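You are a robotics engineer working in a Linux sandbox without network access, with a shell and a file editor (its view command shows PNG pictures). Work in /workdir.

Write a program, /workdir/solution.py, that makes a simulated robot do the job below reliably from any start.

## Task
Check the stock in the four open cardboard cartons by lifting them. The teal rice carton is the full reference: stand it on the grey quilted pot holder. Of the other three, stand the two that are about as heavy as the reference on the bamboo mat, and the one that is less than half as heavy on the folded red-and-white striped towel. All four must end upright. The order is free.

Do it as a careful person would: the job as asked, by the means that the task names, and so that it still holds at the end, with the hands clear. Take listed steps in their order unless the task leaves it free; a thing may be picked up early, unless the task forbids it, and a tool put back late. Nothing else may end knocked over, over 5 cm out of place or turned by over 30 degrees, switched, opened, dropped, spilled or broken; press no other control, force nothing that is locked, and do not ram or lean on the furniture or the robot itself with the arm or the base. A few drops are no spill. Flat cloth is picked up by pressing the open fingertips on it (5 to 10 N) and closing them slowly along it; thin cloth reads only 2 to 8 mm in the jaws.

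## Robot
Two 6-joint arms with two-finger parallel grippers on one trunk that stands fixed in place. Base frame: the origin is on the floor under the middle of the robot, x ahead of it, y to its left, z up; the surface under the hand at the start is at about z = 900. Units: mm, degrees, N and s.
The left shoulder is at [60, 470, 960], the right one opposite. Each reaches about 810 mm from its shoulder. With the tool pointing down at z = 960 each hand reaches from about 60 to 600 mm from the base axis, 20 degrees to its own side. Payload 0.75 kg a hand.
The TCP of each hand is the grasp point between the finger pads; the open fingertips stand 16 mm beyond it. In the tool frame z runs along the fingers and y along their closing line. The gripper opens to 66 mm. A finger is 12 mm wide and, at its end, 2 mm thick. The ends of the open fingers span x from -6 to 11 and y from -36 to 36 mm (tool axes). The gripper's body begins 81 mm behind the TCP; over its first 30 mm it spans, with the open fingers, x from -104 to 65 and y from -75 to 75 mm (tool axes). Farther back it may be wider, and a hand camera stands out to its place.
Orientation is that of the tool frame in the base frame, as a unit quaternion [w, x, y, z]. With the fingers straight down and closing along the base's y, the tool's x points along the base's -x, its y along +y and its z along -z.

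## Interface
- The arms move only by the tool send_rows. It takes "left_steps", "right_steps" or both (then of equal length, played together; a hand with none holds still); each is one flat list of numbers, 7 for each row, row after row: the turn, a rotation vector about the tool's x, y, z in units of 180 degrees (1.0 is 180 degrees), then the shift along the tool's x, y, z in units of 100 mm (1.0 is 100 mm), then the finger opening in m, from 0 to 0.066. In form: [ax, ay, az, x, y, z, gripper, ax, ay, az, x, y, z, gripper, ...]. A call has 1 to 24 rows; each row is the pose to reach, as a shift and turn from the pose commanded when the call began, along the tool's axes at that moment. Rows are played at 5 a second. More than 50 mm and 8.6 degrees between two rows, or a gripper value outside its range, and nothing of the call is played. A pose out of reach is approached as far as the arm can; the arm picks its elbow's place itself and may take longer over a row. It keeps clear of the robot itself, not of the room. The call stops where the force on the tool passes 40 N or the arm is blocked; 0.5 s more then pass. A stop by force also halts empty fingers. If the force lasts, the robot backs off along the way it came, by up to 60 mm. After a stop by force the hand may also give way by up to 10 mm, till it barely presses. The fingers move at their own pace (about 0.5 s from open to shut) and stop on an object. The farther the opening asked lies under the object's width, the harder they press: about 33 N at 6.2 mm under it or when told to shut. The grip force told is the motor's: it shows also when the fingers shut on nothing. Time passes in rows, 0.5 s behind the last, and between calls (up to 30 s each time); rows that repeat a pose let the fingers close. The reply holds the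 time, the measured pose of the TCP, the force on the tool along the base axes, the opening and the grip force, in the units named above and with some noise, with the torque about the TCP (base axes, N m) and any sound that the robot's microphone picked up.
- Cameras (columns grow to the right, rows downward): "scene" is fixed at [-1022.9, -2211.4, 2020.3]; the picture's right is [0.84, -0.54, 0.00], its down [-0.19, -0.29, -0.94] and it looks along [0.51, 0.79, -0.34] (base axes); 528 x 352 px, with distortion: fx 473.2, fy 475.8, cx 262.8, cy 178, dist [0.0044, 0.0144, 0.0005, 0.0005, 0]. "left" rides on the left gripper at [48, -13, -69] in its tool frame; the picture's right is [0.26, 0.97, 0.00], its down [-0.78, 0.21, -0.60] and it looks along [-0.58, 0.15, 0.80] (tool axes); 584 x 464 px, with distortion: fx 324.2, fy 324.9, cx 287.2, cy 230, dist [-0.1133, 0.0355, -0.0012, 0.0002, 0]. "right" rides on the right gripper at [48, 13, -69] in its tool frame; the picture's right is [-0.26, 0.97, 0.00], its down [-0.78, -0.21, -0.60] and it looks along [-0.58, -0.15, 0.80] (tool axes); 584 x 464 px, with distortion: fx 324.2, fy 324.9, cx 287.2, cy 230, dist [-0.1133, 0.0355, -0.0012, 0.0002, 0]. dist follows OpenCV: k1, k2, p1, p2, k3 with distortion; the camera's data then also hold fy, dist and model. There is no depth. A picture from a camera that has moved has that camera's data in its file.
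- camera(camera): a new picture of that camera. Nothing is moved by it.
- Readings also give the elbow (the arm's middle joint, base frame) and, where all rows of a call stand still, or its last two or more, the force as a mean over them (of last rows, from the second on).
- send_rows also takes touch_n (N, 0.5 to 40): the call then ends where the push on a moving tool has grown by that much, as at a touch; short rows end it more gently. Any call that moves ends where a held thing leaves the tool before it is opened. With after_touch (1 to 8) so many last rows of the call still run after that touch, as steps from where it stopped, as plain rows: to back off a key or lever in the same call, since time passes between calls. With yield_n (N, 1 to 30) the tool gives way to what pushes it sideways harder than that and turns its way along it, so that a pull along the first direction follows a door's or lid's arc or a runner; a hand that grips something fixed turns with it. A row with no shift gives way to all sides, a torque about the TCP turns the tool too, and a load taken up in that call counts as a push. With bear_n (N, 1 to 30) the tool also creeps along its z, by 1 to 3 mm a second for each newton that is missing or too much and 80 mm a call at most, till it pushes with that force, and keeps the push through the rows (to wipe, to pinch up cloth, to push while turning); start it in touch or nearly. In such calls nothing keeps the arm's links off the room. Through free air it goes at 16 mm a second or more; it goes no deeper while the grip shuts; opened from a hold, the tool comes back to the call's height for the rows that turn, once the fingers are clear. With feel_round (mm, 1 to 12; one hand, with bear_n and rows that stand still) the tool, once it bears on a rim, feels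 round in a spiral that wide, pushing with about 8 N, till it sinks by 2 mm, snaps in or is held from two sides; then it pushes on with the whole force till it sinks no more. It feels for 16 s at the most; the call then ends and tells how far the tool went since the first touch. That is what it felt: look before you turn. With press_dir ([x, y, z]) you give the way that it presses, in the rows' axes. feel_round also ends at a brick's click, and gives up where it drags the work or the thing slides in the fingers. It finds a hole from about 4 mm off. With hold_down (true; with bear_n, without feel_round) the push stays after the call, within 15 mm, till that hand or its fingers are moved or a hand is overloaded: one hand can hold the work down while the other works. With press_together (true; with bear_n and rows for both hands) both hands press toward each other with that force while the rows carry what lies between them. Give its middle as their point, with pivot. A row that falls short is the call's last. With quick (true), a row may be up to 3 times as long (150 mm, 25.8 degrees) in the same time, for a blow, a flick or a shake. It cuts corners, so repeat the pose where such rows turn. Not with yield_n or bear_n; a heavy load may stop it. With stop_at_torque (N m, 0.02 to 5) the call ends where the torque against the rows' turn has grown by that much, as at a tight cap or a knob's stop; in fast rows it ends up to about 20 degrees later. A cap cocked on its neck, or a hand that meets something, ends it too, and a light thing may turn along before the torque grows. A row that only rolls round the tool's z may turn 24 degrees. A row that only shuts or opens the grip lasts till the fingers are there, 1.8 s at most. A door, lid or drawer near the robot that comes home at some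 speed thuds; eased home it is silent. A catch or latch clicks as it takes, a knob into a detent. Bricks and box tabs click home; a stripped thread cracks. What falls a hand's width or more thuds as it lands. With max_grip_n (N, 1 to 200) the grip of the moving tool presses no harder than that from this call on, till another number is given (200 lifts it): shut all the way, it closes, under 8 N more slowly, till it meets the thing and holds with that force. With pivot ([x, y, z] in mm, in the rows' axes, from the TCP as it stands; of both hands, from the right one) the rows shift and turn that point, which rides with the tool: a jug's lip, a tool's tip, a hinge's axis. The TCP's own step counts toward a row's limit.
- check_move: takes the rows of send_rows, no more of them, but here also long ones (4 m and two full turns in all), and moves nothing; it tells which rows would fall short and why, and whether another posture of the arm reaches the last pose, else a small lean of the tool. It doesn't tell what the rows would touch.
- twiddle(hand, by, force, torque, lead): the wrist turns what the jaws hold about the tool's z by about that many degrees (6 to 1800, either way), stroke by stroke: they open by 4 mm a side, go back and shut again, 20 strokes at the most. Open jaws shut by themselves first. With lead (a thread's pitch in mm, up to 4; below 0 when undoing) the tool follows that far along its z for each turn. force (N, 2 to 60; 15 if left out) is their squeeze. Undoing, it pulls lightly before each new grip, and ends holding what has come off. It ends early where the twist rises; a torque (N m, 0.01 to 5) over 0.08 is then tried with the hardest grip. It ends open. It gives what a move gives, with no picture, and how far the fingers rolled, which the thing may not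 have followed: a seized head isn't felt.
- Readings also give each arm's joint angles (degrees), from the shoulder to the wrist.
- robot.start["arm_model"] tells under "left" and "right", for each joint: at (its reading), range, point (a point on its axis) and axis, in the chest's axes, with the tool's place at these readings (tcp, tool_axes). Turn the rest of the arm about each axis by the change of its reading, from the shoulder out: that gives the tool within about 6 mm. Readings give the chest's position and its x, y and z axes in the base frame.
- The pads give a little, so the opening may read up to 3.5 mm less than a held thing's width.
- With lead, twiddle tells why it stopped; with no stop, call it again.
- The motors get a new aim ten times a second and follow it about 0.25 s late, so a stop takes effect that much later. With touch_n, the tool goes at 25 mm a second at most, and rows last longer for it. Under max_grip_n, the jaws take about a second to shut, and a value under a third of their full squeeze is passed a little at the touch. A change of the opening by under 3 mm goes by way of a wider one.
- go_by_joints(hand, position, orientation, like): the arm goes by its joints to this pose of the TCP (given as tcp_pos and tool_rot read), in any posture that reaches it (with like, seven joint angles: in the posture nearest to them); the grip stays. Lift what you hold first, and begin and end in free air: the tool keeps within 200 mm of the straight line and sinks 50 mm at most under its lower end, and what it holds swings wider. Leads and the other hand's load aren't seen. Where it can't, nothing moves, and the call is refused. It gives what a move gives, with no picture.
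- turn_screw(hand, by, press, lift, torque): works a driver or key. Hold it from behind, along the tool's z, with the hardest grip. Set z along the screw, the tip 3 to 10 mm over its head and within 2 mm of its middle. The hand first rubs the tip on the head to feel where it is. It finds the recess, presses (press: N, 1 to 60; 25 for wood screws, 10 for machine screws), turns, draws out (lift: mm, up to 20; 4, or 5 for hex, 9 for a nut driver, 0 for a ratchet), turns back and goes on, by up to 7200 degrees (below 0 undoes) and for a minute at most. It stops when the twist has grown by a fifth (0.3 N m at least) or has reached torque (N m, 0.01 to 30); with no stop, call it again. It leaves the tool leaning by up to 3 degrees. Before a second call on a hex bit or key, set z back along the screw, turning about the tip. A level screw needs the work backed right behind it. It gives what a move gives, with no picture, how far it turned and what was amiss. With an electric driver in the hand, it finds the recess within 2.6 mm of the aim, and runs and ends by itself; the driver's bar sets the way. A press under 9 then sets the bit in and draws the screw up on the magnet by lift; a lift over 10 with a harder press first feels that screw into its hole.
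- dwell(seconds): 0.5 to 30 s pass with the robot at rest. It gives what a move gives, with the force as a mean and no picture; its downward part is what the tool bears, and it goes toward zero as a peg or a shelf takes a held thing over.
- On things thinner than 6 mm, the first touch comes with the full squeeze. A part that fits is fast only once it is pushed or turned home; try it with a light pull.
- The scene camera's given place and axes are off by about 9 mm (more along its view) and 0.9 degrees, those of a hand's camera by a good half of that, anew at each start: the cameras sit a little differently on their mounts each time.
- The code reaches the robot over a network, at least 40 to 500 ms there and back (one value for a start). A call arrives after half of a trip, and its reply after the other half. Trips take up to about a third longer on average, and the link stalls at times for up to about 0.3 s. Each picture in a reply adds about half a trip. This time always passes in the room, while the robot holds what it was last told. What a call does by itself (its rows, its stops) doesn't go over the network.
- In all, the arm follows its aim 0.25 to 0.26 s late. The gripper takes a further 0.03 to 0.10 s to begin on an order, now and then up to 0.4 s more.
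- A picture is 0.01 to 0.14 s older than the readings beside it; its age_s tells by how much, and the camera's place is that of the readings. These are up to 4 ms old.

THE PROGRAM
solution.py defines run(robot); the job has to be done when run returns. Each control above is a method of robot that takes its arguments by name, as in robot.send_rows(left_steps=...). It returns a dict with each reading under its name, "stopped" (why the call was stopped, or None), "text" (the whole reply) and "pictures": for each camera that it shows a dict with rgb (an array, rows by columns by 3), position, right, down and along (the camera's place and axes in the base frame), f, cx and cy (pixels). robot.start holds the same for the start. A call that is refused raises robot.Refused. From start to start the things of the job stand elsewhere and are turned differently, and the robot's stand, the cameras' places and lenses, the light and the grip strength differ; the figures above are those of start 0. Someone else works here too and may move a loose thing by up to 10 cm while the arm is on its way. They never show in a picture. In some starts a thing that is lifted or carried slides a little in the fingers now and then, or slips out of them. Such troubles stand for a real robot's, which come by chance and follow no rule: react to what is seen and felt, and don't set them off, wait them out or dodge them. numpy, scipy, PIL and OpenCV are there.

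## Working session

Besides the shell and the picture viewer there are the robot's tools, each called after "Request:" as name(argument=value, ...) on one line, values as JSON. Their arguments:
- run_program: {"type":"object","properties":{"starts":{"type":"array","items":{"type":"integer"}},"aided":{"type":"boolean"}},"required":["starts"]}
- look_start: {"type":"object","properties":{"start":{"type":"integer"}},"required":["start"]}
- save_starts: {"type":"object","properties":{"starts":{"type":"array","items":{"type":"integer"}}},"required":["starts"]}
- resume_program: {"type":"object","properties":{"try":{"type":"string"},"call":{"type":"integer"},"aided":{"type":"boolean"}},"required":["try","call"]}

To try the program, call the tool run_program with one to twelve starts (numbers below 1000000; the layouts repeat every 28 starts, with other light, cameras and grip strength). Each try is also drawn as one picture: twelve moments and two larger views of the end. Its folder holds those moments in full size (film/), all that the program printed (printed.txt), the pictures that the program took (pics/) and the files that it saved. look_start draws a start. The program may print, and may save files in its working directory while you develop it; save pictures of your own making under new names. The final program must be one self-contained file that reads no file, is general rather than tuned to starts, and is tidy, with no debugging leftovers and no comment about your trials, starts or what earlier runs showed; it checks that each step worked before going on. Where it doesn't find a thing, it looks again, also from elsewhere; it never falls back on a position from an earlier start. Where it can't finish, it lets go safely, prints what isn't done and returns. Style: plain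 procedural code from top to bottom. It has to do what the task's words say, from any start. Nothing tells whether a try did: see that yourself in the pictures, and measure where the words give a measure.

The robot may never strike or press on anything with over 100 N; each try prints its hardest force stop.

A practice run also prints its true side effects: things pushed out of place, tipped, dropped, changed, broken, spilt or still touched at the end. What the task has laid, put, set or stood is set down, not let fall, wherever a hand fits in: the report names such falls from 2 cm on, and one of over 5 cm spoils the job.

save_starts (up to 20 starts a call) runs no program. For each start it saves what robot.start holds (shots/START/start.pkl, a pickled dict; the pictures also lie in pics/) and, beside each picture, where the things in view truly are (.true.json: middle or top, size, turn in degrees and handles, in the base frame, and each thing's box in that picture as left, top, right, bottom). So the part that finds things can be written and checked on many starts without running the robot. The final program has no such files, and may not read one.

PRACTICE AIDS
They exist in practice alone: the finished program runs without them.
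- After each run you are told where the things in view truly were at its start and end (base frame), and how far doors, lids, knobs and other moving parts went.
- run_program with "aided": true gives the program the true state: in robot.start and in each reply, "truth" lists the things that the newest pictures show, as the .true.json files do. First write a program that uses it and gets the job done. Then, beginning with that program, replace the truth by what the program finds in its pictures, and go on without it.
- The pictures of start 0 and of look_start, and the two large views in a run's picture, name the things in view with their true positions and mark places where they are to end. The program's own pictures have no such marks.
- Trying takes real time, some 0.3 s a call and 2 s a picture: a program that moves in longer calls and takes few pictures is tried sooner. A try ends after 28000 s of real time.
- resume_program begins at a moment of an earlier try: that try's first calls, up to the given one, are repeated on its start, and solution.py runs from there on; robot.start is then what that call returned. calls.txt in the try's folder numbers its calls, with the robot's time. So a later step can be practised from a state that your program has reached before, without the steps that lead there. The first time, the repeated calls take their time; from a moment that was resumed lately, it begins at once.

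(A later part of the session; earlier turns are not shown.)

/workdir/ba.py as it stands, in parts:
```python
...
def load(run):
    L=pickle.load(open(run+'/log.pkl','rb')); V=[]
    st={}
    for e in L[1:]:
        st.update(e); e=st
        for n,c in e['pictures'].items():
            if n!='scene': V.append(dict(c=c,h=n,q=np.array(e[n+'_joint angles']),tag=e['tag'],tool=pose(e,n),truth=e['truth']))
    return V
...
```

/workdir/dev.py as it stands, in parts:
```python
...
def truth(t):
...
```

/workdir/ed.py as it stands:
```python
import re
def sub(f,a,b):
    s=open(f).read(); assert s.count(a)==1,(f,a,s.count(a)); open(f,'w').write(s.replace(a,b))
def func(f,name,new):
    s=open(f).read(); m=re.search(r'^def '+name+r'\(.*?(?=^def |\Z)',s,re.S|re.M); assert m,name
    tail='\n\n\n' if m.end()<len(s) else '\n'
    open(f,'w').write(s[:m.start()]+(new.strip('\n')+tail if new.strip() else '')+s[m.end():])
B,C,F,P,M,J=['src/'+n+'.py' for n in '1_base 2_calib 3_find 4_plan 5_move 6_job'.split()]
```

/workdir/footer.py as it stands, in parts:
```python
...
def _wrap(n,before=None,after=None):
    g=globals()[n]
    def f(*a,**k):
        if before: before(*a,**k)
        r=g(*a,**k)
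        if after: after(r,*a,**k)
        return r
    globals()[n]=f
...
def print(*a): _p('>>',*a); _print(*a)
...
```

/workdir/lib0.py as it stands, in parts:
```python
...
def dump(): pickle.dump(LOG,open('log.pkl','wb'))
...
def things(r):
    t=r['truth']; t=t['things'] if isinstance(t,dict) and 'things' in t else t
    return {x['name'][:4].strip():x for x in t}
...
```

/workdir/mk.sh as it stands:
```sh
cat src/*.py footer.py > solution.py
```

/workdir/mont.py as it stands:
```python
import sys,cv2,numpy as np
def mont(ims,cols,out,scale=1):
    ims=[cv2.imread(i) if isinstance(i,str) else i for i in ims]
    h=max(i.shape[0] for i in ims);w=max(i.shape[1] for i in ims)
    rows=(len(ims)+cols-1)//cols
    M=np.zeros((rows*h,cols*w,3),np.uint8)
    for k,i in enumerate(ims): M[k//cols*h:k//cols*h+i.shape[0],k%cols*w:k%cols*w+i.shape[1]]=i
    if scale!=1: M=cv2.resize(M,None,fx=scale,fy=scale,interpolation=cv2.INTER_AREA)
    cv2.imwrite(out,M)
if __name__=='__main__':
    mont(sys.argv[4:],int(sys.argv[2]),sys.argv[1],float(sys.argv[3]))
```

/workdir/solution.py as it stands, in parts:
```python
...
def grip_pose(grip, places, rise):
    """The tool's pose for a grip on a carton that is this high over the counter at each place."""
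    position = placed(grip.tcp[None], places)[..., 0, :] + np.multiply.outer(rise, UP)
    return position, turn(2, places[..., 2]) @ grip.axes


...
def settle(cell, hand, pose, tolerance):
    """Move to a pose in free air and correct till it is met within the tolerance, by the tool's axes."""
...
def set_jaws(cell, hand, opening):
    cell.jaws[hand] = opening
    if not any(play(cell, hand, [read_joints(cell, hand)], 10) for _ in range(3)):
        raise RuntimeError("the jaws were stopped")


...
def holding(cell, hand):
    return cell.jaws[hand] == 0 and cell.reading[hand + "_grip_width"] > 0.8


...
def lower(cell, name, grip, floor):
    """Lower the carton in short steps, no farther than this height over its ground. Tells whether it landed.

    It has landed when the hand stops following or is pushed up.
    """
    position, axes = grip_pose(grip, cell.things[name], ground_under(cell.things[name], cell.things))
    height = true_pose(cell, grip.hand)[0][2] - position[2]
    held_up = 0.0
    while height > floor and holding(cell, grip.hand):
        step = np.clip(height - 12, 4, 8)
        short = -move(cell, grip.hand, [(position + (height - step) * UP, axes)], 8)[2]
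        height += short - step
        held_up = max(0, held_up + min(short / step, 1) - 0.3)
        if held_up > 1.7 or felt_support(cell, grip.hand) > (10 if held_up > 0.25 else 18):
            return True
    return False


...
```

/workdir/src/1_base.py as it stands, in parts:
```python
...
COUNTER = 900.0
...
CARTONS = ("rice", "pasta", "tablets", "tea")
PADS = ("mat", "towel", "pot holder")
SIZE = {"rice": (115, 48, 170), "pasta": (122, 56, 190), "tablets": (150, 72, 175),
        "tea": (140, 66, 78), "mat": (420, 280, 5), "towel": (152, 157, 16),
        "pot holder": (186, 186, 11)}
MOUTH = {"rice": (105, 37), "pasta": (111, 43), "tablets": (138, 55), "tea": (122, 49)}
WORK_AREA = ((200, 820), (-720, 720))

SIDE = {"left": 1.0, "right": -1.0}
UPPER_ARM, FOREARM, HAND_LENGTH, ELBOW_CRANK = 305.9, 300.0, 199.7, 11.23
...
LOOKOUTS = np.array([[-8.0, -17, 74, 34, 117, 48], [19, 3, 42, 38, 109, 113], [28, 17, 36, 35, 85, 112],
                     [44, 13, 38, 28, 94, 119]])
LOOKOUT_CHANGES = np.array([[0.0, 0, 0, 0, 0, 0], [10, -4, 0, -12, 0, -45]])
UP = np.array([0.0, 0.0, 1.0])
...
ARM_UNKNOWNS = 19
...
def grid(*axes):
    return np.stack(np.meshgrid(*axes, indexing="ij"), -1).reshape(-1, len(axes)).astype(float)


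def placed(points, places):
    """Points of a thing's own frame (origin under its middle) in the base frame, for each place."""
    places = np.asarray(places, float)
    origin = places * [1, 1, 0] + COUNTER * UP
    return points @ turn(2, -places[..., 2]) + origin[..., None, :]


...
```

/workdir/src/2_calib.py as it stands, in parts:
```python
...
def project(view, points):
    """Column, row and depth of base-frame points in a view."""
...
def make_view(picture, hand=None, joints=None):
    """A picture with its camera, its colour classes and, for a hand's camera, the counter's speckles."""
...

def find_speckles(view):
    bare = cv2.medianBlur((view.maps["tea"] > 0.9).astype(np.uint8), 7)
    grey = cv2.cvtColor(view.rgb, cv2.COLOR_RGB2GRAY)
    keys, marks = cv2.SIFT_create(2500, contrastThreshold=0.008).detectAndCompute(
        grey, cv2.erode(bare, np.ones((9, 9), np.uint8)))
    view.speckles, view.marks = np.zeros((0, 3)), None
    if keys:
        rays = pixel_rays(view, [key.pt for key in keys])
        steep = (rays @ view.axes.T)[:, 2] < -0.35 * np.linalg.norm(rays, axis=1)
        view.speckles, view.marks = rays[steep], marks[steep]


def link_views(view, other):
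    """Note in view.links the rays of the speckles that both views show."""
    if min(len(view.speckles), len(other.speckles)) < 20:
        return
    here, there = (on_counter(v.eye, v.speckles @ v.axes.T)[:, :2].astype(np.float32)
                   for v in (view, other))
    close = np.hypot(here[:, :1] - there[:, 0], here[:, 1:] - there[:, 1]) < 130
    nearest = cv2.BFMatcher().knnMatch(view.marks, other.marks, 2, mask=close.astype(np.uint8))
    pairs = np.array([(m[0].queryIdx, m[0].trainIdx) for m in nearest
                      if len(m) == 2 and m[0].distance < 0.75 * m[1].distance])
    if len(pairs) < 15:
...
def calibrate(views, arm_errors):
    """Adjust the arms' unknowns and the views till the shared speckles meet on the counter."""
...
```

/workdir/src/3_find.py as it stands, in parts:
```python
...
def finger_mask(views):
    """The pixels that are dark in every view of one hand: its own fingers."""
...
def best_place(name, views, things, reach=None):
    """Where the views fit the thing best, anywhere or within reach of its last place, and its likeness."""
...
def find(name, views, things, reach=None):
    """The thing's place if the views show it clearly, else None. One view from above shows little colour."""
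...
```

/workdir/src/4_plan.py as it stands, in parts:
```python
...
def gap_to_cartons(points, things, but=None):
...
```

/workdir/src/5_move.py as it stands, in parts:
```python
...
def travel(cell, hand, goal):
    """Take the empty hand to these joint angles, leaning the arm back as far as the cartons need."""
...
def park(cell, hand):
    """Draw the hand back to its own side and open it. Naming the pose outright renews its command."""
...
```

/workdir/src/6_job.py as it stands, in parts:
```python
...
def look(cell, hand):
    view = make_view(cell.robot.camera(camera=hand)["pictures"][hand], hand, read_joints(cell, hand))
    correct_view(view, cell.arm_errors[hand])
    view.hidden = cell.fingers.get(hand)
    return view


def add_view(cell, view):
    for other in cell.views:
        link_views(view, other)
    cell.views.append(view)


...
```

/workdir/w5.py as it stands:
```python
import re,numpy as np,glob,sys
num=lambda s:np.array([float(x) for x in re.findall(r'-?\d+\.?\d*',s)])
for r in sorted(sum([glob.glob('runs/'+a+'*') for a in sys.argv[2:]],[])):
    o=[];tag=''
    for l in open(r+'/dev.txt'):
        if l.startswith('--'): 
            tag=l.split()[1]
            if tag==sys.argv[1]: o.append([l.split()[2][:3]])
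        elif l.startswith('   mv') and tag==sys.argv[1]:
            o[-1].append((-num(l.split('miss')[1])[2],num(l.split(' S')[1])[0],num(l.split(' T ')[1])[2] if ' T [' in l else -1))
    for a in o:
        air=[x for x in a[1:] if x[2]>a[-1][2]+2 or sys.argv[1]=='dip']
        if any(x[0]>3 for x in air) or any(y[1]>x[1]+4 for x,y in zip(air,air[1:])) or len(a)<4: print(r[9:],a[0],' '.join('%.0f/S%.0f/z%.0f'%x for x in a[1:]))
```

```bash
cd /workdir && grep -A12 -m1 "lift pasta" runs/020_start28/dev.txt | cut -c1-170; cat > w6.py <<'E'
import re,glob,sys,numpy as np,collections
num=lambda s:np.array([float(x) for x in re.findall(r'-?\d+\.?\d*',s)])
S=collections.defaultdict(list)
for r in sorted(sum([glob.glob('runs/'+a+'*') for a in sys.argv[1:]],[])):
    for l in open(r+'/dev.txt'):
        if l.startswith('   find'):
            w=l.split(); p=num(l.split('[')[-1]); e=num(l.split('err')[1].split(']')[0]) if l.count('[')>2 else np.zeros(3)
            m=p@[1,.7,.6,0]-90-.3*p[3]
            if w[2]!='1':
                S[w[1]].append(m)
                if m<8 or np.abs(e[:2]).max()>16 or abs(e[2])>6 and w[1]!='pot': print(r[5:],' '.join(l.split()),round(m))
print({k:np.percentile(v,[0,5,50]).round().tolist() for k,v in S.items()})
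E
python3 w6.py 018 019 020 | grep -v "019_start19 find pasta"
```

```text
-- lift pasta call 221 t 415.1
   mv 222 miss [ 2.3 -2.   8.5] y1.2 pos [ 312.4   62.6 1110.7] el 78 F [-12  15 -16] S-3.4 g 2.4 33.1 T [306.  59.   2. -66.   6.]
   !! STOP 223 lift pasta stopped in row 4 (left hand): the held thing left the tool; the commanded pose is now the 
   mv 223 miss [-1.4  0.3 -1.7] y-1.1 pos [ 316.1   60.3 1121. ] el 77 F [ 5 -8  7] S1.1 g 0.0 25.0 T [318.  62.   0. -66.   1.]
>> The pasta carton needs another go: it slipped out of the fingers.
-- set_down pasta call 223 t 418.5
-- let_go pasta call 223 t 418.5
   mv 224 miss [-0.5  0.8  5. ] y-0.1 pos [ 310.2   73.1 1124.2] el 79 F [  8 -12   5] S-4.5 g 0.0 25.9 T [320.  62.   0. -66.   0.]
-- survey call 228 t 430.3
   find pasta 8 6 120 [317.6  63.4 113.6] err [-2.4  1.4 -0.4] [ 86  99  94 100]
   find tablets 8 6 120 [ 542.9 -152.8    0.2] err [-0.1  0.2  0.2] [ 85  93  95 100]
   find rice 8 6 120 [476.5 366.   25.3] err [-4.5  4.   0.3] [ 91  98  95 100]
   find tea 8 6 120 [ 442.7 -350.9    2.6] err [-3.3  1.1 -0.4] [ 92  77  96 100]
018_start26 find towel 8 7 120 [ 405.1 -523.6 125.7] err [-0.9 16.4 0.7] [52 73 70 55] 39
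018_start26 find towel 8 7 120 [ 403.5 -523.7 125.4] err [-2.5 16.3 0.4] [51 73 72 55] 39
018_start26 find towel 8 7 120 [ 404.3 -521.5 125.7] err [-1.7 18.5 0.7] [45 69 73 55] 31
018_start26 find towel 8 7 120 [ 405.8 -523. 126.3] err [-0.2 17. 1.3] [48 69 73 52] 34
018_start3 find towel 8 7 120 [ 582. -433.1 24.7] err [-19. -3.1 -0.3] [52 70 89 82] 40
018_start3 find pot holder 8 7 120 [476.3 281.6 45.1] err [-22.1 -0.2 -10.9] [ 22 91 81 100] 14
018_start3 find towel 8 7 120 [ 582.8 -432.8 24.2] err [-18.2 -2.8 -0.8] [55 70 83 82] 39
019_start13 find pot holder 8 6 120 [411.5 400.9 159.8] err [-5.2 -7.8 2.8] [21 86 65 82] 6
019_start13 find pot holder 8 6 120 [407.2 399. 165.8] err [-9.5 -9.8 8.8] [22 86 61 80] 5
019_start38 find pot holder 8 7 120 [415.7 483. 135.8] err [-14.4 -18.5 40.8] [25 84 66 82] 9
020_start34 find rice 8 7 None [ 429.6 -120.4 5.7] err [-136.4 -461.4 -15.3] [55 97 40 72] 35
020_start34 find rice 8 7 None [ 429.6 -120.9 6.1] err [-136.4 -461.9 -14.9] [57 95 40 68] 37
020_start34 find rice 8 7 None [ 475.9 -545.6 89.4] err [ -90.1 -886.6 68.4] [ 75 97 4 100] 25
020_start35 find pot holder 8 7 120 [466.1 350.8 33.9] err [-16.2 8.2 -3.1] [27 86 74 95] 13
{'pasta': [-39.0, 59.0, 80.0], 'tablets': [41.0, 72.0, 87.0], 'rice': [25.0, 60.0, 87.0], 'tea': [61.0, 70.0, 88.0], 'towel': [11.0, 29.0, 47.0], 'pot': [5.0, 12.0, 30.0], 'mat': [31.0, 44.0, 81.0]}
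```

```bash
cd /workdir && grep "find rice\|PLAN\|survey" runs/020_start34/dev.txt | cut -c1-130; grep "find .* 16 " runs/020_start35/dev.txt | head -0;  grep -B7 -m1 "find .* 16 " runs/020_start35/dev.txt | cut -c1-130; python3 - <<'E'
import pickle
from mont import mont
L=pickle.load(open('runs/020_start34/log.pkl','rb'))
ims=[list(e['pictures'].values())[0]['rgb'][...,::-1] for e in L if e['call']=='camera' and e['tag']=='survey']
mont(ims[8:16],4,'v/m2.png',0.7)
E
```

```text
-- survey call 6 t 14.5
   find rice 8 6 None [466.8 166.6   4.5] err [0.8 1.6 0.5] [ 82  94  88 100]
PLAN rice left tilt 15.0 depth 36 w 4.0 [466.8 166.6   4.5] [515.8 257.   12. ] [564.8 347.4  19.5] cost -2.4
   find rice 1 2 40 [467.8 162.    4.2] err [ 1.8 -3.   0.2] [ 92  97  84 100]
   find rice 1 0 40 [471.1 163.4   5.2] err [ 5.1 -1.6  1.2] [78 97 40 77]
-- survey call 66 t 138.8
   find rice 8 7 120 [568.2 339.9  19. ] err [ 2.2 -1.1 -2. ] [49 65 93 36]
   find rice 8 7 None [ 429.6 -120.4    5.7] err [-136.4 -461.4  -15.3] [55 97 40 72]
   find rice 16 7 None [567.5 339.5  20.3] err [ 1.5 -1.5 -0.7] [ 75  83  92 100]
PLAN tea right tilt 5.0 depth 36 w 4.0 [ 439.4 -246.5   25. ] [ 481.  -333.2   57.8] [ 522.5 -419.9   90.6] cost 0.4
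-- survey call 148 t 318.1
   find rice 8 7 120 [568.9 339.7  19.4] err [ 2.9 -1.3 -1.6] [50 65 92 36]
   find rice 8 7 None [ 429.6 -120.9    6.1] err [-136.4 -461.9  -14.9] [57 95 40 68]
   find rice 16 7 None [568.7 339.1  20.3] err [ 2.7 -1.9 -0.7] [ 75  85  91 100]
PLAN tablets right tilt 40.0 depth 24 w 4.0 [ 443.4 -113.2    6.3] [ 540.4 -171.6    2.8] [ 637.4 -230.1   -0.7] cost 3.6
-- survey call 227 t 490.6
   find rice 8 7 120 [569.  340.5  19.3] err [ 3.  -0.5 -1.7] [50 65 93 36]
   find rice 8 7 None [ 475.9 -545.6   89.4] err [ -90.1 -886.6   68.4] [ 75  97   4 100]
   find rice 16 9 None [568.9 339.4  20.5] err [ 2.9 -1.6 -0.5] [ 76  88  92 100]
PLAN pasta left tilt 65.0 depth 36 w 56 [420.9  15.8   6.2] [594.4  25.8 -19.7] [627.9  35.9 -45.6] cost 5.6
-- survey call 316 t 682.6
   find rice 8 7 120 [568.9 340.7  19.7] err [ 2.9 -0.3 -1.3] [54 69 92 40]
```

View /workdir/v/m2.png

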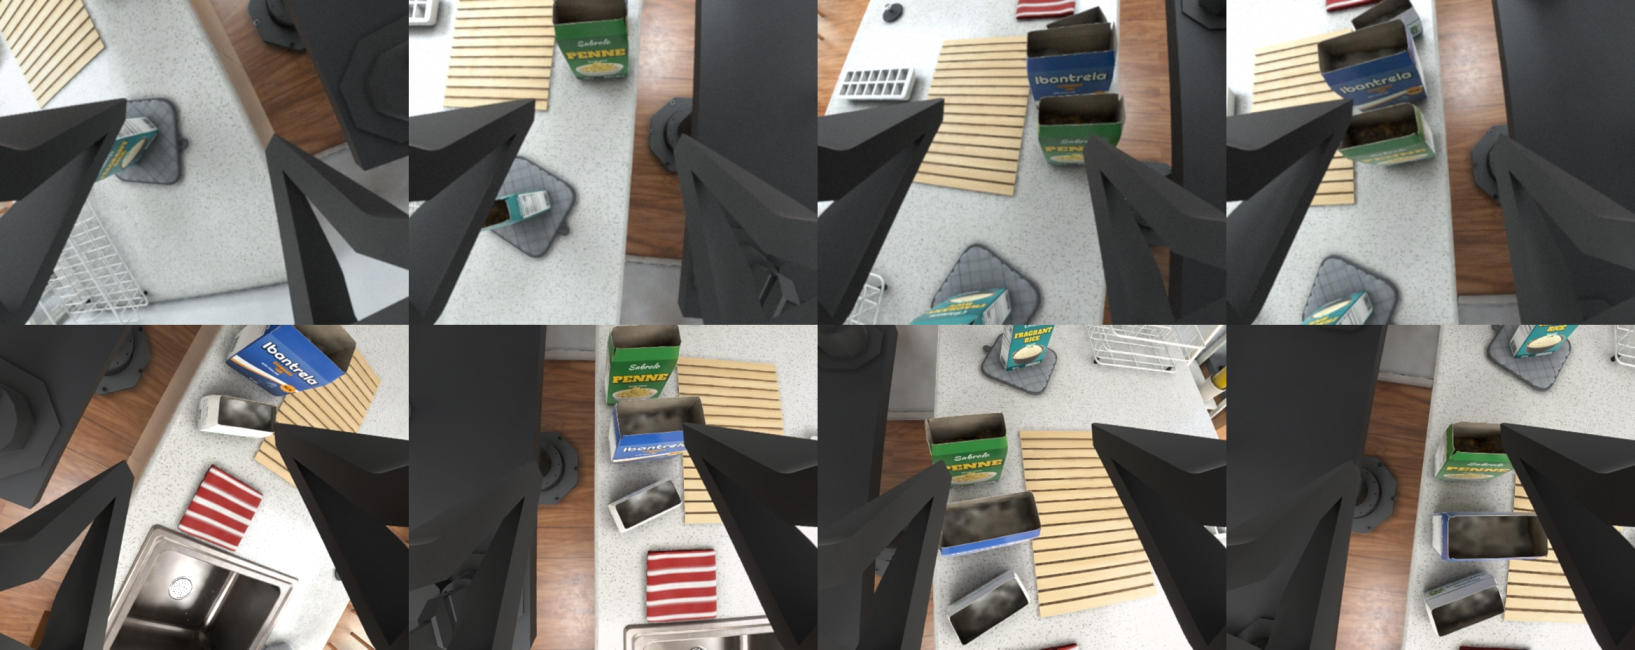

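```bash
cd /workdir && python3 - <<'E'
from ed import *
func(J,'survey','''
def locate(cell, name):
    """Find a thing in the survey's views. A pad that a carton hides keeps its place unless it clearly moved."""
    last = cell.things.get(name)
    place = None if last is None else find(name, cell.views, cell.things, 120)
    if name in PADS and last is not None and gap_to_cartons(placed(UP[None], last), cell.things)[0] < 0:
        if place is None or np.linalg.norm((place - last)[:2]) < 28:
            return
    place = find(name, cell.views, cell.things) if place is None else place
    if place is None:
        cell.things.pop(name, None)
    else:
        cell.things[name] = place


def survey(cell):
    """Look over the counter with both hands and find all things, from further viewpoints if need be."""
    cell.views = []
    for change in LOOKOUT_CHANGES:
        for hand in SIDE:
            for joints in LOOKOUTS + change:
                travel(cell, hand, joints)
                add_view(cell, look(cell, hand))
            park(cell, hand)
            cell.fingers[hand] = finger_mask([view for view in cell.views if view.hand == hand])
        for view in cell.views:
            view.hidden = cell.fingers[view.hand]
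        calibrate(cell.views, cell.arm_errors)
        for name in sorted(SIZE, key=lambda name: -SIZE[name][2]):
            locate(cell, name)
        if len(cell.things) == len(SIZE):
            return
''')
import re,glob,numpy as np,collections
num=lambda s:np.array([float(x) for x in re.findall(r'-?\d+\.?\d*',s)])
S=collections.defaultdict(list)
for r in sorted(glob.glob('runs/01[489]*')+glob.glob('runs/020*')):
    for l in open(r+'/dev.txt').read().split('PLAN')[0].split('\n'):
        if l.startswith('   find'):
            p=num(l.split('[')[-1]); e=num(l.split('err')[1].split(']')[0]); S[l.split()[1]].append(np.r_[p,p@[1,.7,.6,0]-90-.3*p[3],np.hypot(*e[:2])])
for k,v in S.items(): print(k,len(v),'min',np.min(v,0).round(),'med',np.median(v,0).round(),'maxerr',np.max(v,0)[-1].round())
E
sh mk.sh; python3 -c "import solution"; du -sh runs; df -h . | tail -1
```

```text
pasta 32 min [ 36.  81.  71. 100.  17.   1.] med [ 74.  98.  88. 100.  76.   5.] maxerr 11.0
tablets 32 min [47. 83. 77. 95. 36.  2.] med [ 80.  97.  91. 100.  82.   5.] maxerr 21.0
rice 32 min [ 45.  75.  75. 100.  22.   1.] med [ 78.  96.  89. 100.  78.   5.] maxerr 10.0
tea 32 min [ 68.  84.  87. 100.  65.   2.] med [ 84.  92.  96. 100.  85.   6.] maxerr 18.0
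towel 32 min [45. 82. 65. 65. 43.  1.] med [ 58.  98.  92. 100.  59.   6.] maxerr 21.0
pot 33 min [22. 64. 62. 82. -3.  1.] med [ 35.  91.  87. 100.  31.   6.] maxerr 27.0
mat 32 min [44. 51. 78. 95.  9.  1.] med [ 91.  80.  96. 100.  85.   5.] maxerr 21.0
3.0G	runs
/dev/vda        252G  4.5G   77G   6% /
```

```bash
cd /workdir && python3 - <<'E'
from ed import *
func(J,'locate','''
def locate(cell, name):
    """Look for a thing in the survey's views and tell whether its place is sure.

    A pad with a carton on it shows poorly, so it keeps its last place unless it has clearly moved.
    """
    things = cell.things
    place = find(name, cell.views, things, 120) if name in things else None
    if name in PADS and name in things and gap_to_cartons(placed(UP[None], things[name]), things)[0] < 0:
        if place is None or np.linalg.norm((place - things[name])[:2]) < 28:
            return True
    place = find(name, cell.views, things) if place is None else place
    if place is not None:
        things[name] = place
    elif name in CARTONS:
        things.pop(name, None)
    return place is not None
''')
sub(J,'''        for name in sorted(SIZE, key=lambda name: -SIZE[name][2]):
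            locate(cell, name)
        if len(cell.things) == len(SIZE):
''','''        found = [locate(cell, name) for name in sorted(SIZE, key=lambda name: -SIZE[name][2])]
        if all(found):
''')
import re,glob,numpy as np,collections
num=lambda s:np.array([float(x) for x in re.findall(r'-?\d+\.?\d*',s)])
for r in sorted(glob.glob('runs/01[489]*')+glob.glob('runs/020*')):
    t=open(r+'/dev.txt').read().split('PLAN')[0]
    for l in t.split('\n'):
        if l.startswith('   find'):
            p=num(l.split('[')[-1]); e=num(l.split('err')[1].split(']')[0]); m=p@[1,.7,.6,0]-90-.3*p[3]
            if m<18 or np.hypot(*e[:2])>15 or (l.split()[1] in 'pasta rice tablets tea' and p[0]<55): print(r[5:],' '.join(l.split()[1:]),round(m),re.findall(r'cross \d+',t))
E
```

```text
014_start6 pasta 8 3 None [418.3 16.1 4.4] err [-1.7 1.1 -1.6] [ 38 81 76 100] 20 ['cross 0']
014_start6 tablets 8 3 None [ 429.4 -100.7 8. ] err [-14.6 15.3 2. ] [ 52 83 90 100] 44 ['cross 0']
014_start6 tea 8 3 None [ 430.3 -235.6 26.1] err [-10.7 14.4 2.1] [ 73 87 96 100] 72 ['cross 0']
014_start6 towel 8 3 None [ 518.1 -411. 91.6] err [-11.9 17. 1.6] [ 71 92 70 100] 57 ['cross 0']
014_start6 pot holder 8 3 None [538.7 357.6 154.7] err [-24.9 9.6 -0.3] [ 25 64 92 100] 5 ['cross 0']
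014_start6 mat 8 3 None [663.6 -73.7 91.8] err [-16.4 13.3 1.8] [ 55 68 90 100] 37 ['cross 0']
014_start6 pasta 16 3 None [419. 15. 5.3] err [-1. -0. -0.7] [ 36 84 71 100] 17 ['cross 0']
014_start6 tablets 16 3 120 [ 430.4 -103.3 8. ] err [-13.6 12.7 2. ] [ 47 87 81 100] 36 ['cross 0']
014_start6 rice 16 3 120 [464.3 166.7 5. ] err [-1.7 1.7 1. ] [ 45 75 75 100] 22 ['cross 0']
014_start6 tea 16 3 120 [ 431.4 -237.1 26.4] err [-9.6 12.9 2.4] [ 68 84 97 100] 65 ['cross 0']
014_start6 towel 16 3 120 [ 519.7 -411.5 2.2] err [-10.3 16.5 2.2] [ 56 95 73 100] 46 ['cross 0']
014_start6 pot holder 16 3 120 [538.9 359.3 64.6] err [-24.7 11.4 -0.4] [ 22 66 81 100] -3 ['cross 0']
014_start6 pot holder 16 3 None [538.9 359.4 64.6] err [-24.7 11.4 -0.4] [ 22 66 81 100] -3 ['cross 0']
014_start6 mat 16 3 120 [665.5 -76. 91. ] err [-14.5 11. 1. ] [ 44 54 78 100] 9 ['cross 0']
018_start26 towel 8 6 None [ 408.1 -524.7 35.1] err [ 2.1 15.3 0.1] [61 86 80 65] 60 ['cross 9']
```

```bash
cd /workdir && sh mk.sh && cat dev.py && cat > t7.py <<'E'
from dev import *
def first_views(run):
    f=run+'/first.pkl'
    if not os.path.exists(f):
        L=pickle.load(open(run+'/log.pkl','rb')); o=[]; R={}; T={}
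        for e in L:
            R.update(e)
            if e.get('truth'): T.update(truth(e['truth']))
            if e['call']=='camera':
                h=list(e['pictures'])[0]; o.append((e['pictures'][h],h,np.delete(np.array(R[h+'_joint angles'],float),2)))
                if len(o)==8: break
        pickle.dump((o,T),open(f,'wb'))
    return pickle.load(open(f,'rb'))
if __name__=='__main__':
    from mont import mont
    o,T=first_views('runs/014_start6')
    mont([p['rgb'][...,::-1] for p,_,_ in (o[2],o[3],o[6],o[7])],2,'v/m2.png',1)
E
python3 t7.py
```

```text
import glob,pickle,time,sys,os
import numpy as np
np.set_printoptions(suppress=True,precision=1,linewidth=170)
exec(''.join(open(f).read() for f in sorted(glob.glob('/workdir/src/*.py'))))
from mont import mont
NAMES={'frag':'rice','past':'pasta','dish':'tablets','tea ':'tea','bamb':'mat','fold':'towel','pot ':'pot holder'}
def truth(t):
    o={}
    for x in t:
        n=NAMES.get(x['name'][:4])
        if n and 'yaw' in x and 'rack' not in x['name']:
            p=np.array([x['centre'][0],x['centre'][1],x['yaw']])
            if n=='pot holder': p[:2]+=(turn(2,p[2])@[0,-9.5,0])[:2]
            o[n]=p
    return o
def loadviews(run):
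    L=pickle.load(open(run+'/log.pkl','rb')); st={}; V=[]
    for e in L:
        st.update(e)
        for n,c in e['pictures'].items():
            if n!='scene' and e['tag']!='start':
                v=make_view(c,n,np.delete(st[n+'_joint angles'],2)); v.tag=e['tag']; v.truth=truth(e['truth']); v.q=np.delete(st[n+'_joint angles'],2); V.append(v)
    return V
def calibrated(run):
    V=loadviews(run); err={h:np.zeros(ARM_UNKNOWNS) for h in SIDE}; S=[v for v in V if v.tag=='survey']
    for i,v in enumerate(S):
        for o in S[:i]: link_views(v,o)
    calibrate(S,err)
    return V,S,err
def ortho(v,place,z,half=(110,70),k=2):
    P=placed(np.c_[grid(np.arange(-half[1],half[1],1/k),np.arange(-half[0],half[0],1/k))[:,::-1],np.full(4*half[0]*half[1]*k*k,z)],place)
    u,w,d=project(v,P); sh=(2*half[1]*k,2*half[0]*k)
    return cv2.remap(v.rgb[...,::-1],u.reshape(sh),w.reshape(sh),cv2.INTER_LINEAR)
```

View /workdir/v/m2.png

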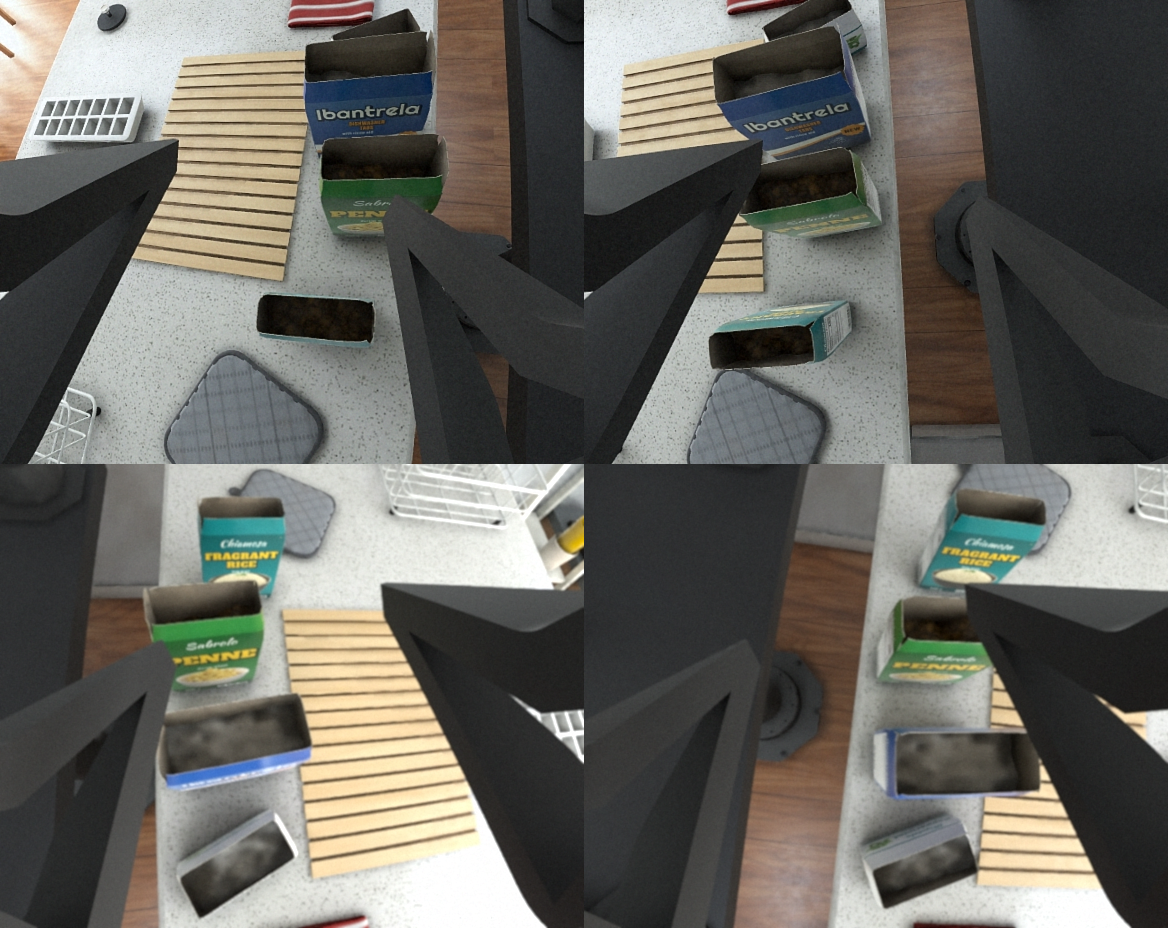

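```bash
cd /workdir && cat > t8.py <<'E'
from t7 import *
import dev
def rect_speckles(view,res=1.5,upright=True):
    xs,ys=np.arange(150,950,res),np.arange(-800,800,res)
    columns, rows, distance = project(view, grid(xs, ys, [COUNTER]).reshape(len(xs), len(ys), 3))
    columns[distance < 20] = -1
    bare = cv2.erode(cv2.medianBlur((view.maps["tea"] > 0.9).astype(np.uint8), 7), np.ones((5, 5), np.uint8))
    grey = cv2.cvtColor(view.rgb, cv2.COLOR_RGB2GRAY).astype(np.float32)
    grey, bare = (cv2.remap(layer, columns, rows, cv2.INTER_LINEAR) for layer in (grey, bare.astype(np.float32)))
    def local_mean(layer, width):
        return cv2.GaussianBlur(layer * bare, (0, 0), width) / (cv2.GaussianBlur(bare, (0, 0), width) + 1e-4)
    grain = local_mean(grey, A[0]) - local_mean(grey, A[1])
    grain = np.clip(128 + 40 * bare * grain / np.sqrt(local_mean(grain ** 2, 10) + 0.1), 0, 255).astype(np.uint8)
    sift = cv2.SIFT_create(2500)
    keys = [cv2.KeyPoint(*spot, A[2], 0) for spot in {key.pt for key in sift.detect(grain, (bare > 0.99).astype(np.uint8))}]
    keys, view.marks = sift.compute(grain, keys)
    spots = np.array([(150 + key.pt[1] * res, -800 + key.pt[0] * res, COUNTER) for key in keys]).reshape(-1,3)
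    local = (spots - view.eye) @ view.axes
    view.speckles = local / local[:, 2:]
A=[float(x) for x in sys.argv[1:4]]
if A: dev.find_speckles=rect_speckles
for run in os.environ.get('R','014_start6 019_start15 019_start13 019_start21 018_start24 019_start27 018_start8 020_start34').split():
    o,T=first_views('runs/'+run); t=time.time()
    V=[make_view(*x) for x in o]; err={h:np.zeros(ARM_UNKNOWNS) for h in SIDE}
    for i,v in enumerate(V):
        for u in V[:i]: link_views(v,u)
    calibrate(V,err); t=time.time()-t
    for v in V: v.hidden=finger_mask([u for u in V if u.hand==v.hand])
    r=[best_place(n,V,T,40) for n in CARTONS]
    print(run,'n',np.mean([len(v.speckles) for v in V]).round(),'links',sum(len(v.links) for v in V),'cross',[len(a) for v in V for u,a,b in v.links if u.hand!=v.hand],'edges',[int(100*x[1][0]) for x in r],'err',[int(np.hypot(*(x[0]-T[n])[:2])) for x,n in zip(r,CARTONS)],'%.1fs'%t,flush=True)
E
export OMP_NUM_THREADS=1; (python3 t8.py > v/a.txt; python3 t8.py 1.0 5 4 > v/b.txt); cat v/a.txt v/b.txt
```

```text
014_start6 n 1179.0 links 11 cross [] edges [59, 38, 52, 77] err [4, 2, 21, 18] 1.3s
019_start15 n 1219.0 links 13 cross [16] edges [78, 67, 81, 81] err [4, 4, 2, 5] 1.3s
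019_start13 n 1496.0 links 15 cross [26, 20, 56] edges [80, 66, 76, 81] err [3, 1, 2, 3] 1.2s
019_start21 n 1384.0 links 13 cross [21, 15, 15] edges [76, 78, 67, 87] err [4, 5, 4, 4] 1.2s
018_start24 n 1544.0 links 16 cross [22, 19, 23, 25] edges [73, 76, 77, 84] err [1, 5, 6, 4] 1.3s
019_start27 n 1153.0 links 13 cross [15, 16, 24, 26] edges [75, 78, 80, 89] err [5, 5, 8, 7] 0.9s
018_start8 n 1281.0 links 17 cross [17, 18, 17, 19, 38] edges [88, 86, 79, 84] err [3, 4, 4, 4] 1.0s
020_start34 n 1358.0 links 17 cross [16, 15, 18, 28, 45] edges [81, 81, 81, 79] err [1, 2, 4, 3] 1.1s
014_start6 n 1699.0 links 20 cross [15, 36, 41, 48, 24, 27, 48, 41] edges [79, 76, 82, 85] err [2, 2, 5, 4] 2.0s
019_start15 n 1777.0 links 24 cross [44, 45, 50, 36, 58, 37, 58, 49, 58, 40, 48, 55] edges [79, 71, 81, 86] err [3, 4, 1, 5] 2.0s
019_start13 n 1816.0 links 24 cross [60, 50, 51, 58, 36, 52, 59, 58, 49, 46, 60, 59] edges [83, 72, 80, 81] err [3, 1, 3, 2] 1.9s
019_start21 n 1787.0 links 25 cross [32, 40, 48, 39, 37, 34, 44, 57, 60, 33, 54, 40, 47] edges [79, 81, 71, 90] err [4, 5, 4, 3] 1.9s
018_start24 n 1795.0 links 25 cross [33, 53, 18, 43, 49, 33, 45, 56, 55, 42, 54, 59, 58] edges [81, 81, 77, 85] err [0, 4, 5, 3] 1.9s
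019_start27 n 1792.0 links 26 cross [21, 54, 48, 46, 51, 33, 45, 50, 54, 54, 47, 52, 60, 55] edges [78, 78, 81, 89] err [4, 5, 8, 7] 1.9s
018_start8 n 1828.0 links 24 cross [37, 27, 40, 47, 38, 36, 51, 40, 36, 59, 50, 48] edges [89, 89, 79, 85] err [3, 4, 4, 2] 2.1s
020_start34 n 1844.0 links 23 cross [54, 45, 22, 40, 55, 59, 43, 45, 52, 52, 49] edges [84, 81, 81, 80] err [1, 2, 5, 3] 2.1s
```

```bash
cd /workdir && grep -c "GRAIN" src/2_calib.py; python3 - <<'E'
from ed import *
if 'GRAIN' not in open(C).read():
    sub(B,'WORK_AREA = ((200, 820), (-720, 720))\n','WORK_AREA = ((200, 820), (-720, 720))\nGRAIN = 1.5\n')
    func(C,'find_speckles','''
def find_speckles(view):
    """Note the rays and looks of the speckles on the bare counter, as they would show from straight above."""
    xs, ys = np.arange(150, 950, GRAIN), np.arange(-800, 800, GRAIN)
    columns, rows, distance = project(view, grid(xs, ys, [COUNTER]).reshape(len(xs), len(ys), 3))
    columns[distance < 20] = -1
    bare = cv2.erode(cv2.medianBlur((view.maps["tea"] > 0.9).astype(np.uint8), 7), np.ones((5, 5), np.uint8))
    grey, bare = (cv2.remap(layer.astype(np.float32), columns, rows, cv2.INTER_LINEAR)
                  for layer in (cv2.cvtColor(view.rgb, cv2.COLOR_RGB2GRAY), bare))

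    def local_mean(layer, width):
        return cv2.GaussianBlur(layer * bare, (0, 0), width) / (cv2.GaussianBlur(bare, (0, 0), width) + 1e-4)

    detail = local_mean(grey, 1) - local_mean(grey, 5)
    detail = np.clip(128 + 40 * bare * detail / np.sqrt(local_mean(detail ** 2, 10) + 0.1), 0, 255).astype(np.uint8)
    sift = cv2.SIFT_create(2500)
    spots = sorted({key.pt for key in sift.detect(detail, (bare > 0.99).astype(np.uint8))})
    view.marks = sift.compute(detail, [cv2.KeyPoint(*spot, 4, 0) for spot in spots])[1] if spots else None
    points = np.reshape([(xs[0] + row * GRAIN, ys[0] + column * GRAIN, COUNTER) for column, row in spots], (-1, 3))
    local = (points - view.eye) @ view.axes
    view.speckles = local / local[:, 2:]
''')
E
export OMP_NUM_THREADS=1; R="$(cd runs; ls -d 014* 018* 019* 020* | tr '\n' ' ')" timeout 560 python3 t8.py | python3 -c "
import sys,re
for l in sys.stdin:
    a=re.findall(r'\[(.*?)\]',l); print(l.split()[0][9:],len(a[0].split()),min(eval(a[1])),max(eval(a[2])),end=' | ')"; sh mk.sh
```

```text
0
1 13 69 4 | 2 12 71 6 | 26 13 81 10 | 3 13 78 9 | 6 8 76 5 | 7 14 72 5 | 23 14 73 7 | 24 13 77 6 | 26 13 82 10 | 3 13 76 9 | 5 13 70 9 | 8 12 79 4 | 11 15 74 8 | 12 12 74 10 | 13 12 72 3 | 15 12 71 5 | 17 14 72 4 | 19 15 81 7 | 21 13 72 5 | 25 14 72 7 | 27 14 78 8 | 38 14 79 5 | 44 14 66 3 | 11 14 75 9 | 19 14 83 6 | 28 14 76 5 | 29 13 68 3 | 30 12 79 4 | 34 11 80 4 | 35 12 74 4 | 46 14 75 10 | 
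```

```bash
cd /workdir && python3 - <<'E'
from ed import *
sub(J,'''    while height > floor and holding(cell, grip.hand):
        step''','''    for _ in range(30):
        if height < floor or not holding(cell, grip.hand):
            break
        step''')
E
cat > e9.py <<'E'

_done=set()
def _shallow(r,cell,name,grip):
    if name not in _done:
        _done.add(name); set_jaws(cell,grip.hand,min(66,grip.width+14))
        settle(cell,grip.hand,grip_pose(grip,cell.things[name],min(20,grip.depth-8)),2); set_jaws(cell,grip.hand,0)
_wrap('grasp',None,_shallow)
E
cat src/*.py footer.py e9.py > solution.py; python3 -c "import solution"
```

```text
(no output)
```

Request:
run_program(starts=[6,4], aided=true)

```text
start 6: the program ran to its end; ended at 1029 s after 487 calls; force stops 0; side effects: none; picture: runs/021_start6/film.png
truly, at the start (base frame, mm): fragrant rice box middle [466.0, 165.0, 985.0], turned -176.0 degrees; pot holder middle [555.0, 352.0, 906.0], turned 65.0 degrees; tea box middle [441.0, -250.0, 939.0], turned -156.0 degrees; folded tea towel middle [530.0, -428.0, 908.0], turned -90.0 degrees; pasta box middle [420.0, 15.0, 995.0], turned -174.0 degrees; bamboo mat middle [680.0, -87.0, 902.0], turned -90.0 degrees; dishwasher tablet box middle [444.0, -116.0, 987.0], turned -174.0 degrees
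truly, at the end (base frame, mm): fragrant rice box middle [557.0, 348.0, 995.0], turned -158.0 degrees; pot holder middle [556.0, 352.0, 906.0], turned 65.0 degrees; tea box middle [521.0, -423.0, 956.0], turned -89.0 degrees; folded tea towel middle [530.0, -428.0, 908.0], turned -90.0 degrees; pasta box middle [640.0, -68.0, 1000.0], turned -166.0 degrees; bamboo mat middle [680.0, -87.0, 902.0], turned -90.0 degrees; dishwasher tablet box middle [638.0, -234.0, 992.0], turned 180.0 degrees
The rice carton needs another go: it slid down in the fingers.
The rice carton weighs 6.1 N.
The tea carton needs another go: it isn't where it was.
The tea carton needs another go: it slid down in the fingers.
The tea carton weighs 1.6 N.
The tablets carton weighs 7.0 N.
The pasta carton needs another go: it slid down in the fingers.
The pasta carton weighs 5.9 N.

start 4: the program ran to its end; ended at 1023 s after 493 calls; force stops 0; side effects: none; picture: runs/021_start4/film.png
truly, at the start (base frame, mm): fragrant rice box middle [330.0, 211.0, 985.0], turned 0.0 degrees; pot holder middle [506.0, 397.0, 906.0], turned -34.0 degrees; tea box middle [301.0, -137.0, 939.0], turned -150.0 degrees; folded tea towel middle [416.0, -348.0, 908.0], turned -62.0 degrees; pasta box middle [310.0, 83.0, 995.0], turned 160.0 degrees; bamboo mat middle [580.0, 31.0, 902.0], turned -90.0 degrees; dishwasher tablet box middle [351.0, -15.0, 987.0], turned 0.0 degrees
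truly, at the end (base frame, mm): fragrant rice box middle [495.0, 384.0, 995.0], turned 11.0 degrees; pot holder middle [509.0, 398.0, 906.0], turned -34.0 degrees; tea box middle [420.0, -342.0, 956.0], turned -152.0 degrees; folded tea towel middle [417.0, -348.0, 908.0], turned -62.0 degrees; pasta box middle [528.0, 184.0, 1000.0], turned -180.0 degrees; bamboo mat middle [580.0, 31.0, 902.0], turned -90.0 degrees; dishwasher tablet box middle [537.0, -115.0, 992.0], turned -1.0 degrees
The rice carton needs another go: it slid down in the fingers.
The rice carton weighs 6.2 N.
The tea carton needs another go: it slid down in the fingers.
The tea carton weighs 1.7 N.
The tablets carton needs another go: it slid down in the fingers.
The pasta carton needs another go: it slid down in the fingers.
The pasta carton weighs 5.4 N.
The tablets carton weighs 6.5 N.
```

```bash
cd /workdir && sh mk.sh; python3 w5.py dip 021; python3 rep.py 021 | grep -v "^  [a-z][a-z][a-z] [lr] \|>>" | cut -c1-150
```

```text
start4 ric 3/S-9/z11 1/S-7/z4 4/S-4/z0 7/S17/z0
start4 ric 2/S-9/z32 -0/S-9/z24 0/S-3/z16 0/S-1/z13
start4 tea 4/S5/z17 0/S3/z10 -0/S4/z2 6/S16/z0
start4 tab 2/S-16/z4 3/S-9/z-0 8/S-0/z-0 8/S3/z0 8/S7/z0
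start4 pas 2/S-10/z14 0/S-10/z7 2/S-8/z1 6/S4/z0 6/S3/z0 6/S8/z0
start4 pas 5/S-9/z35 -1/S-10/z26 -0/S-10/z18 -0/S-11/z11
start4 tab 3/S-16/z34 1/S-16/z26 -2/S-16/z16 3/S-14/z14 1/S-9/z12
start6 ric 2/S-14/z8 1/S-14/z1 7/S-9/z0 8/S9/z0 8/S10/z0
start6 tea 2/S0/z14 2/S4/z8 1/S5/z1 7/S17/z0
start6 tea 0/S-3/z38 3/S3/z34 1/S6/z26 1/S5/z20 -1/S4/z15
start6 tab 1/S-15/z10 0/S-15/z2 3/S-4/z-0
start6 pas 2/S-21/z16 -0/S-17/z7 8/S-7/z6 3/S-1/z1 6/S2/z0 7/S5/z0
start6 pas 4/S-20/z37 2/S-8/z32 2/S-3/z26 6/S-2/z24 3/S-0/z18 -3/S2/z9
== 021_start4 ric m25 t1 pas m27 t0 tab m21 t0 tea m3 t0 cpu 84 cross [11, 10, 12, 12, 12, 12, 12, 12, 15]
== 021_start6 ric m29 t1 pas m34 t0 tab m23 t0 tea m0 t0 cpu 86 cross [7, 7, 10, 11, 10, 11, 12, 12, 15]
   !! moved tea [ 441. -250.    0. -156.    0.] -> [ 437. -311.    0. -156.    0.] in close_in tea call 145
   weak find tea 1 0 40 [ 469.7 -291.1   42.4] err [32.7 19.9 18.4] [35 67 86 68]
   weak find tea 1 2 40 [ 480.3 -293.1   48.4] err [43.3 17.9 24.4] [36 53 83 81]
```

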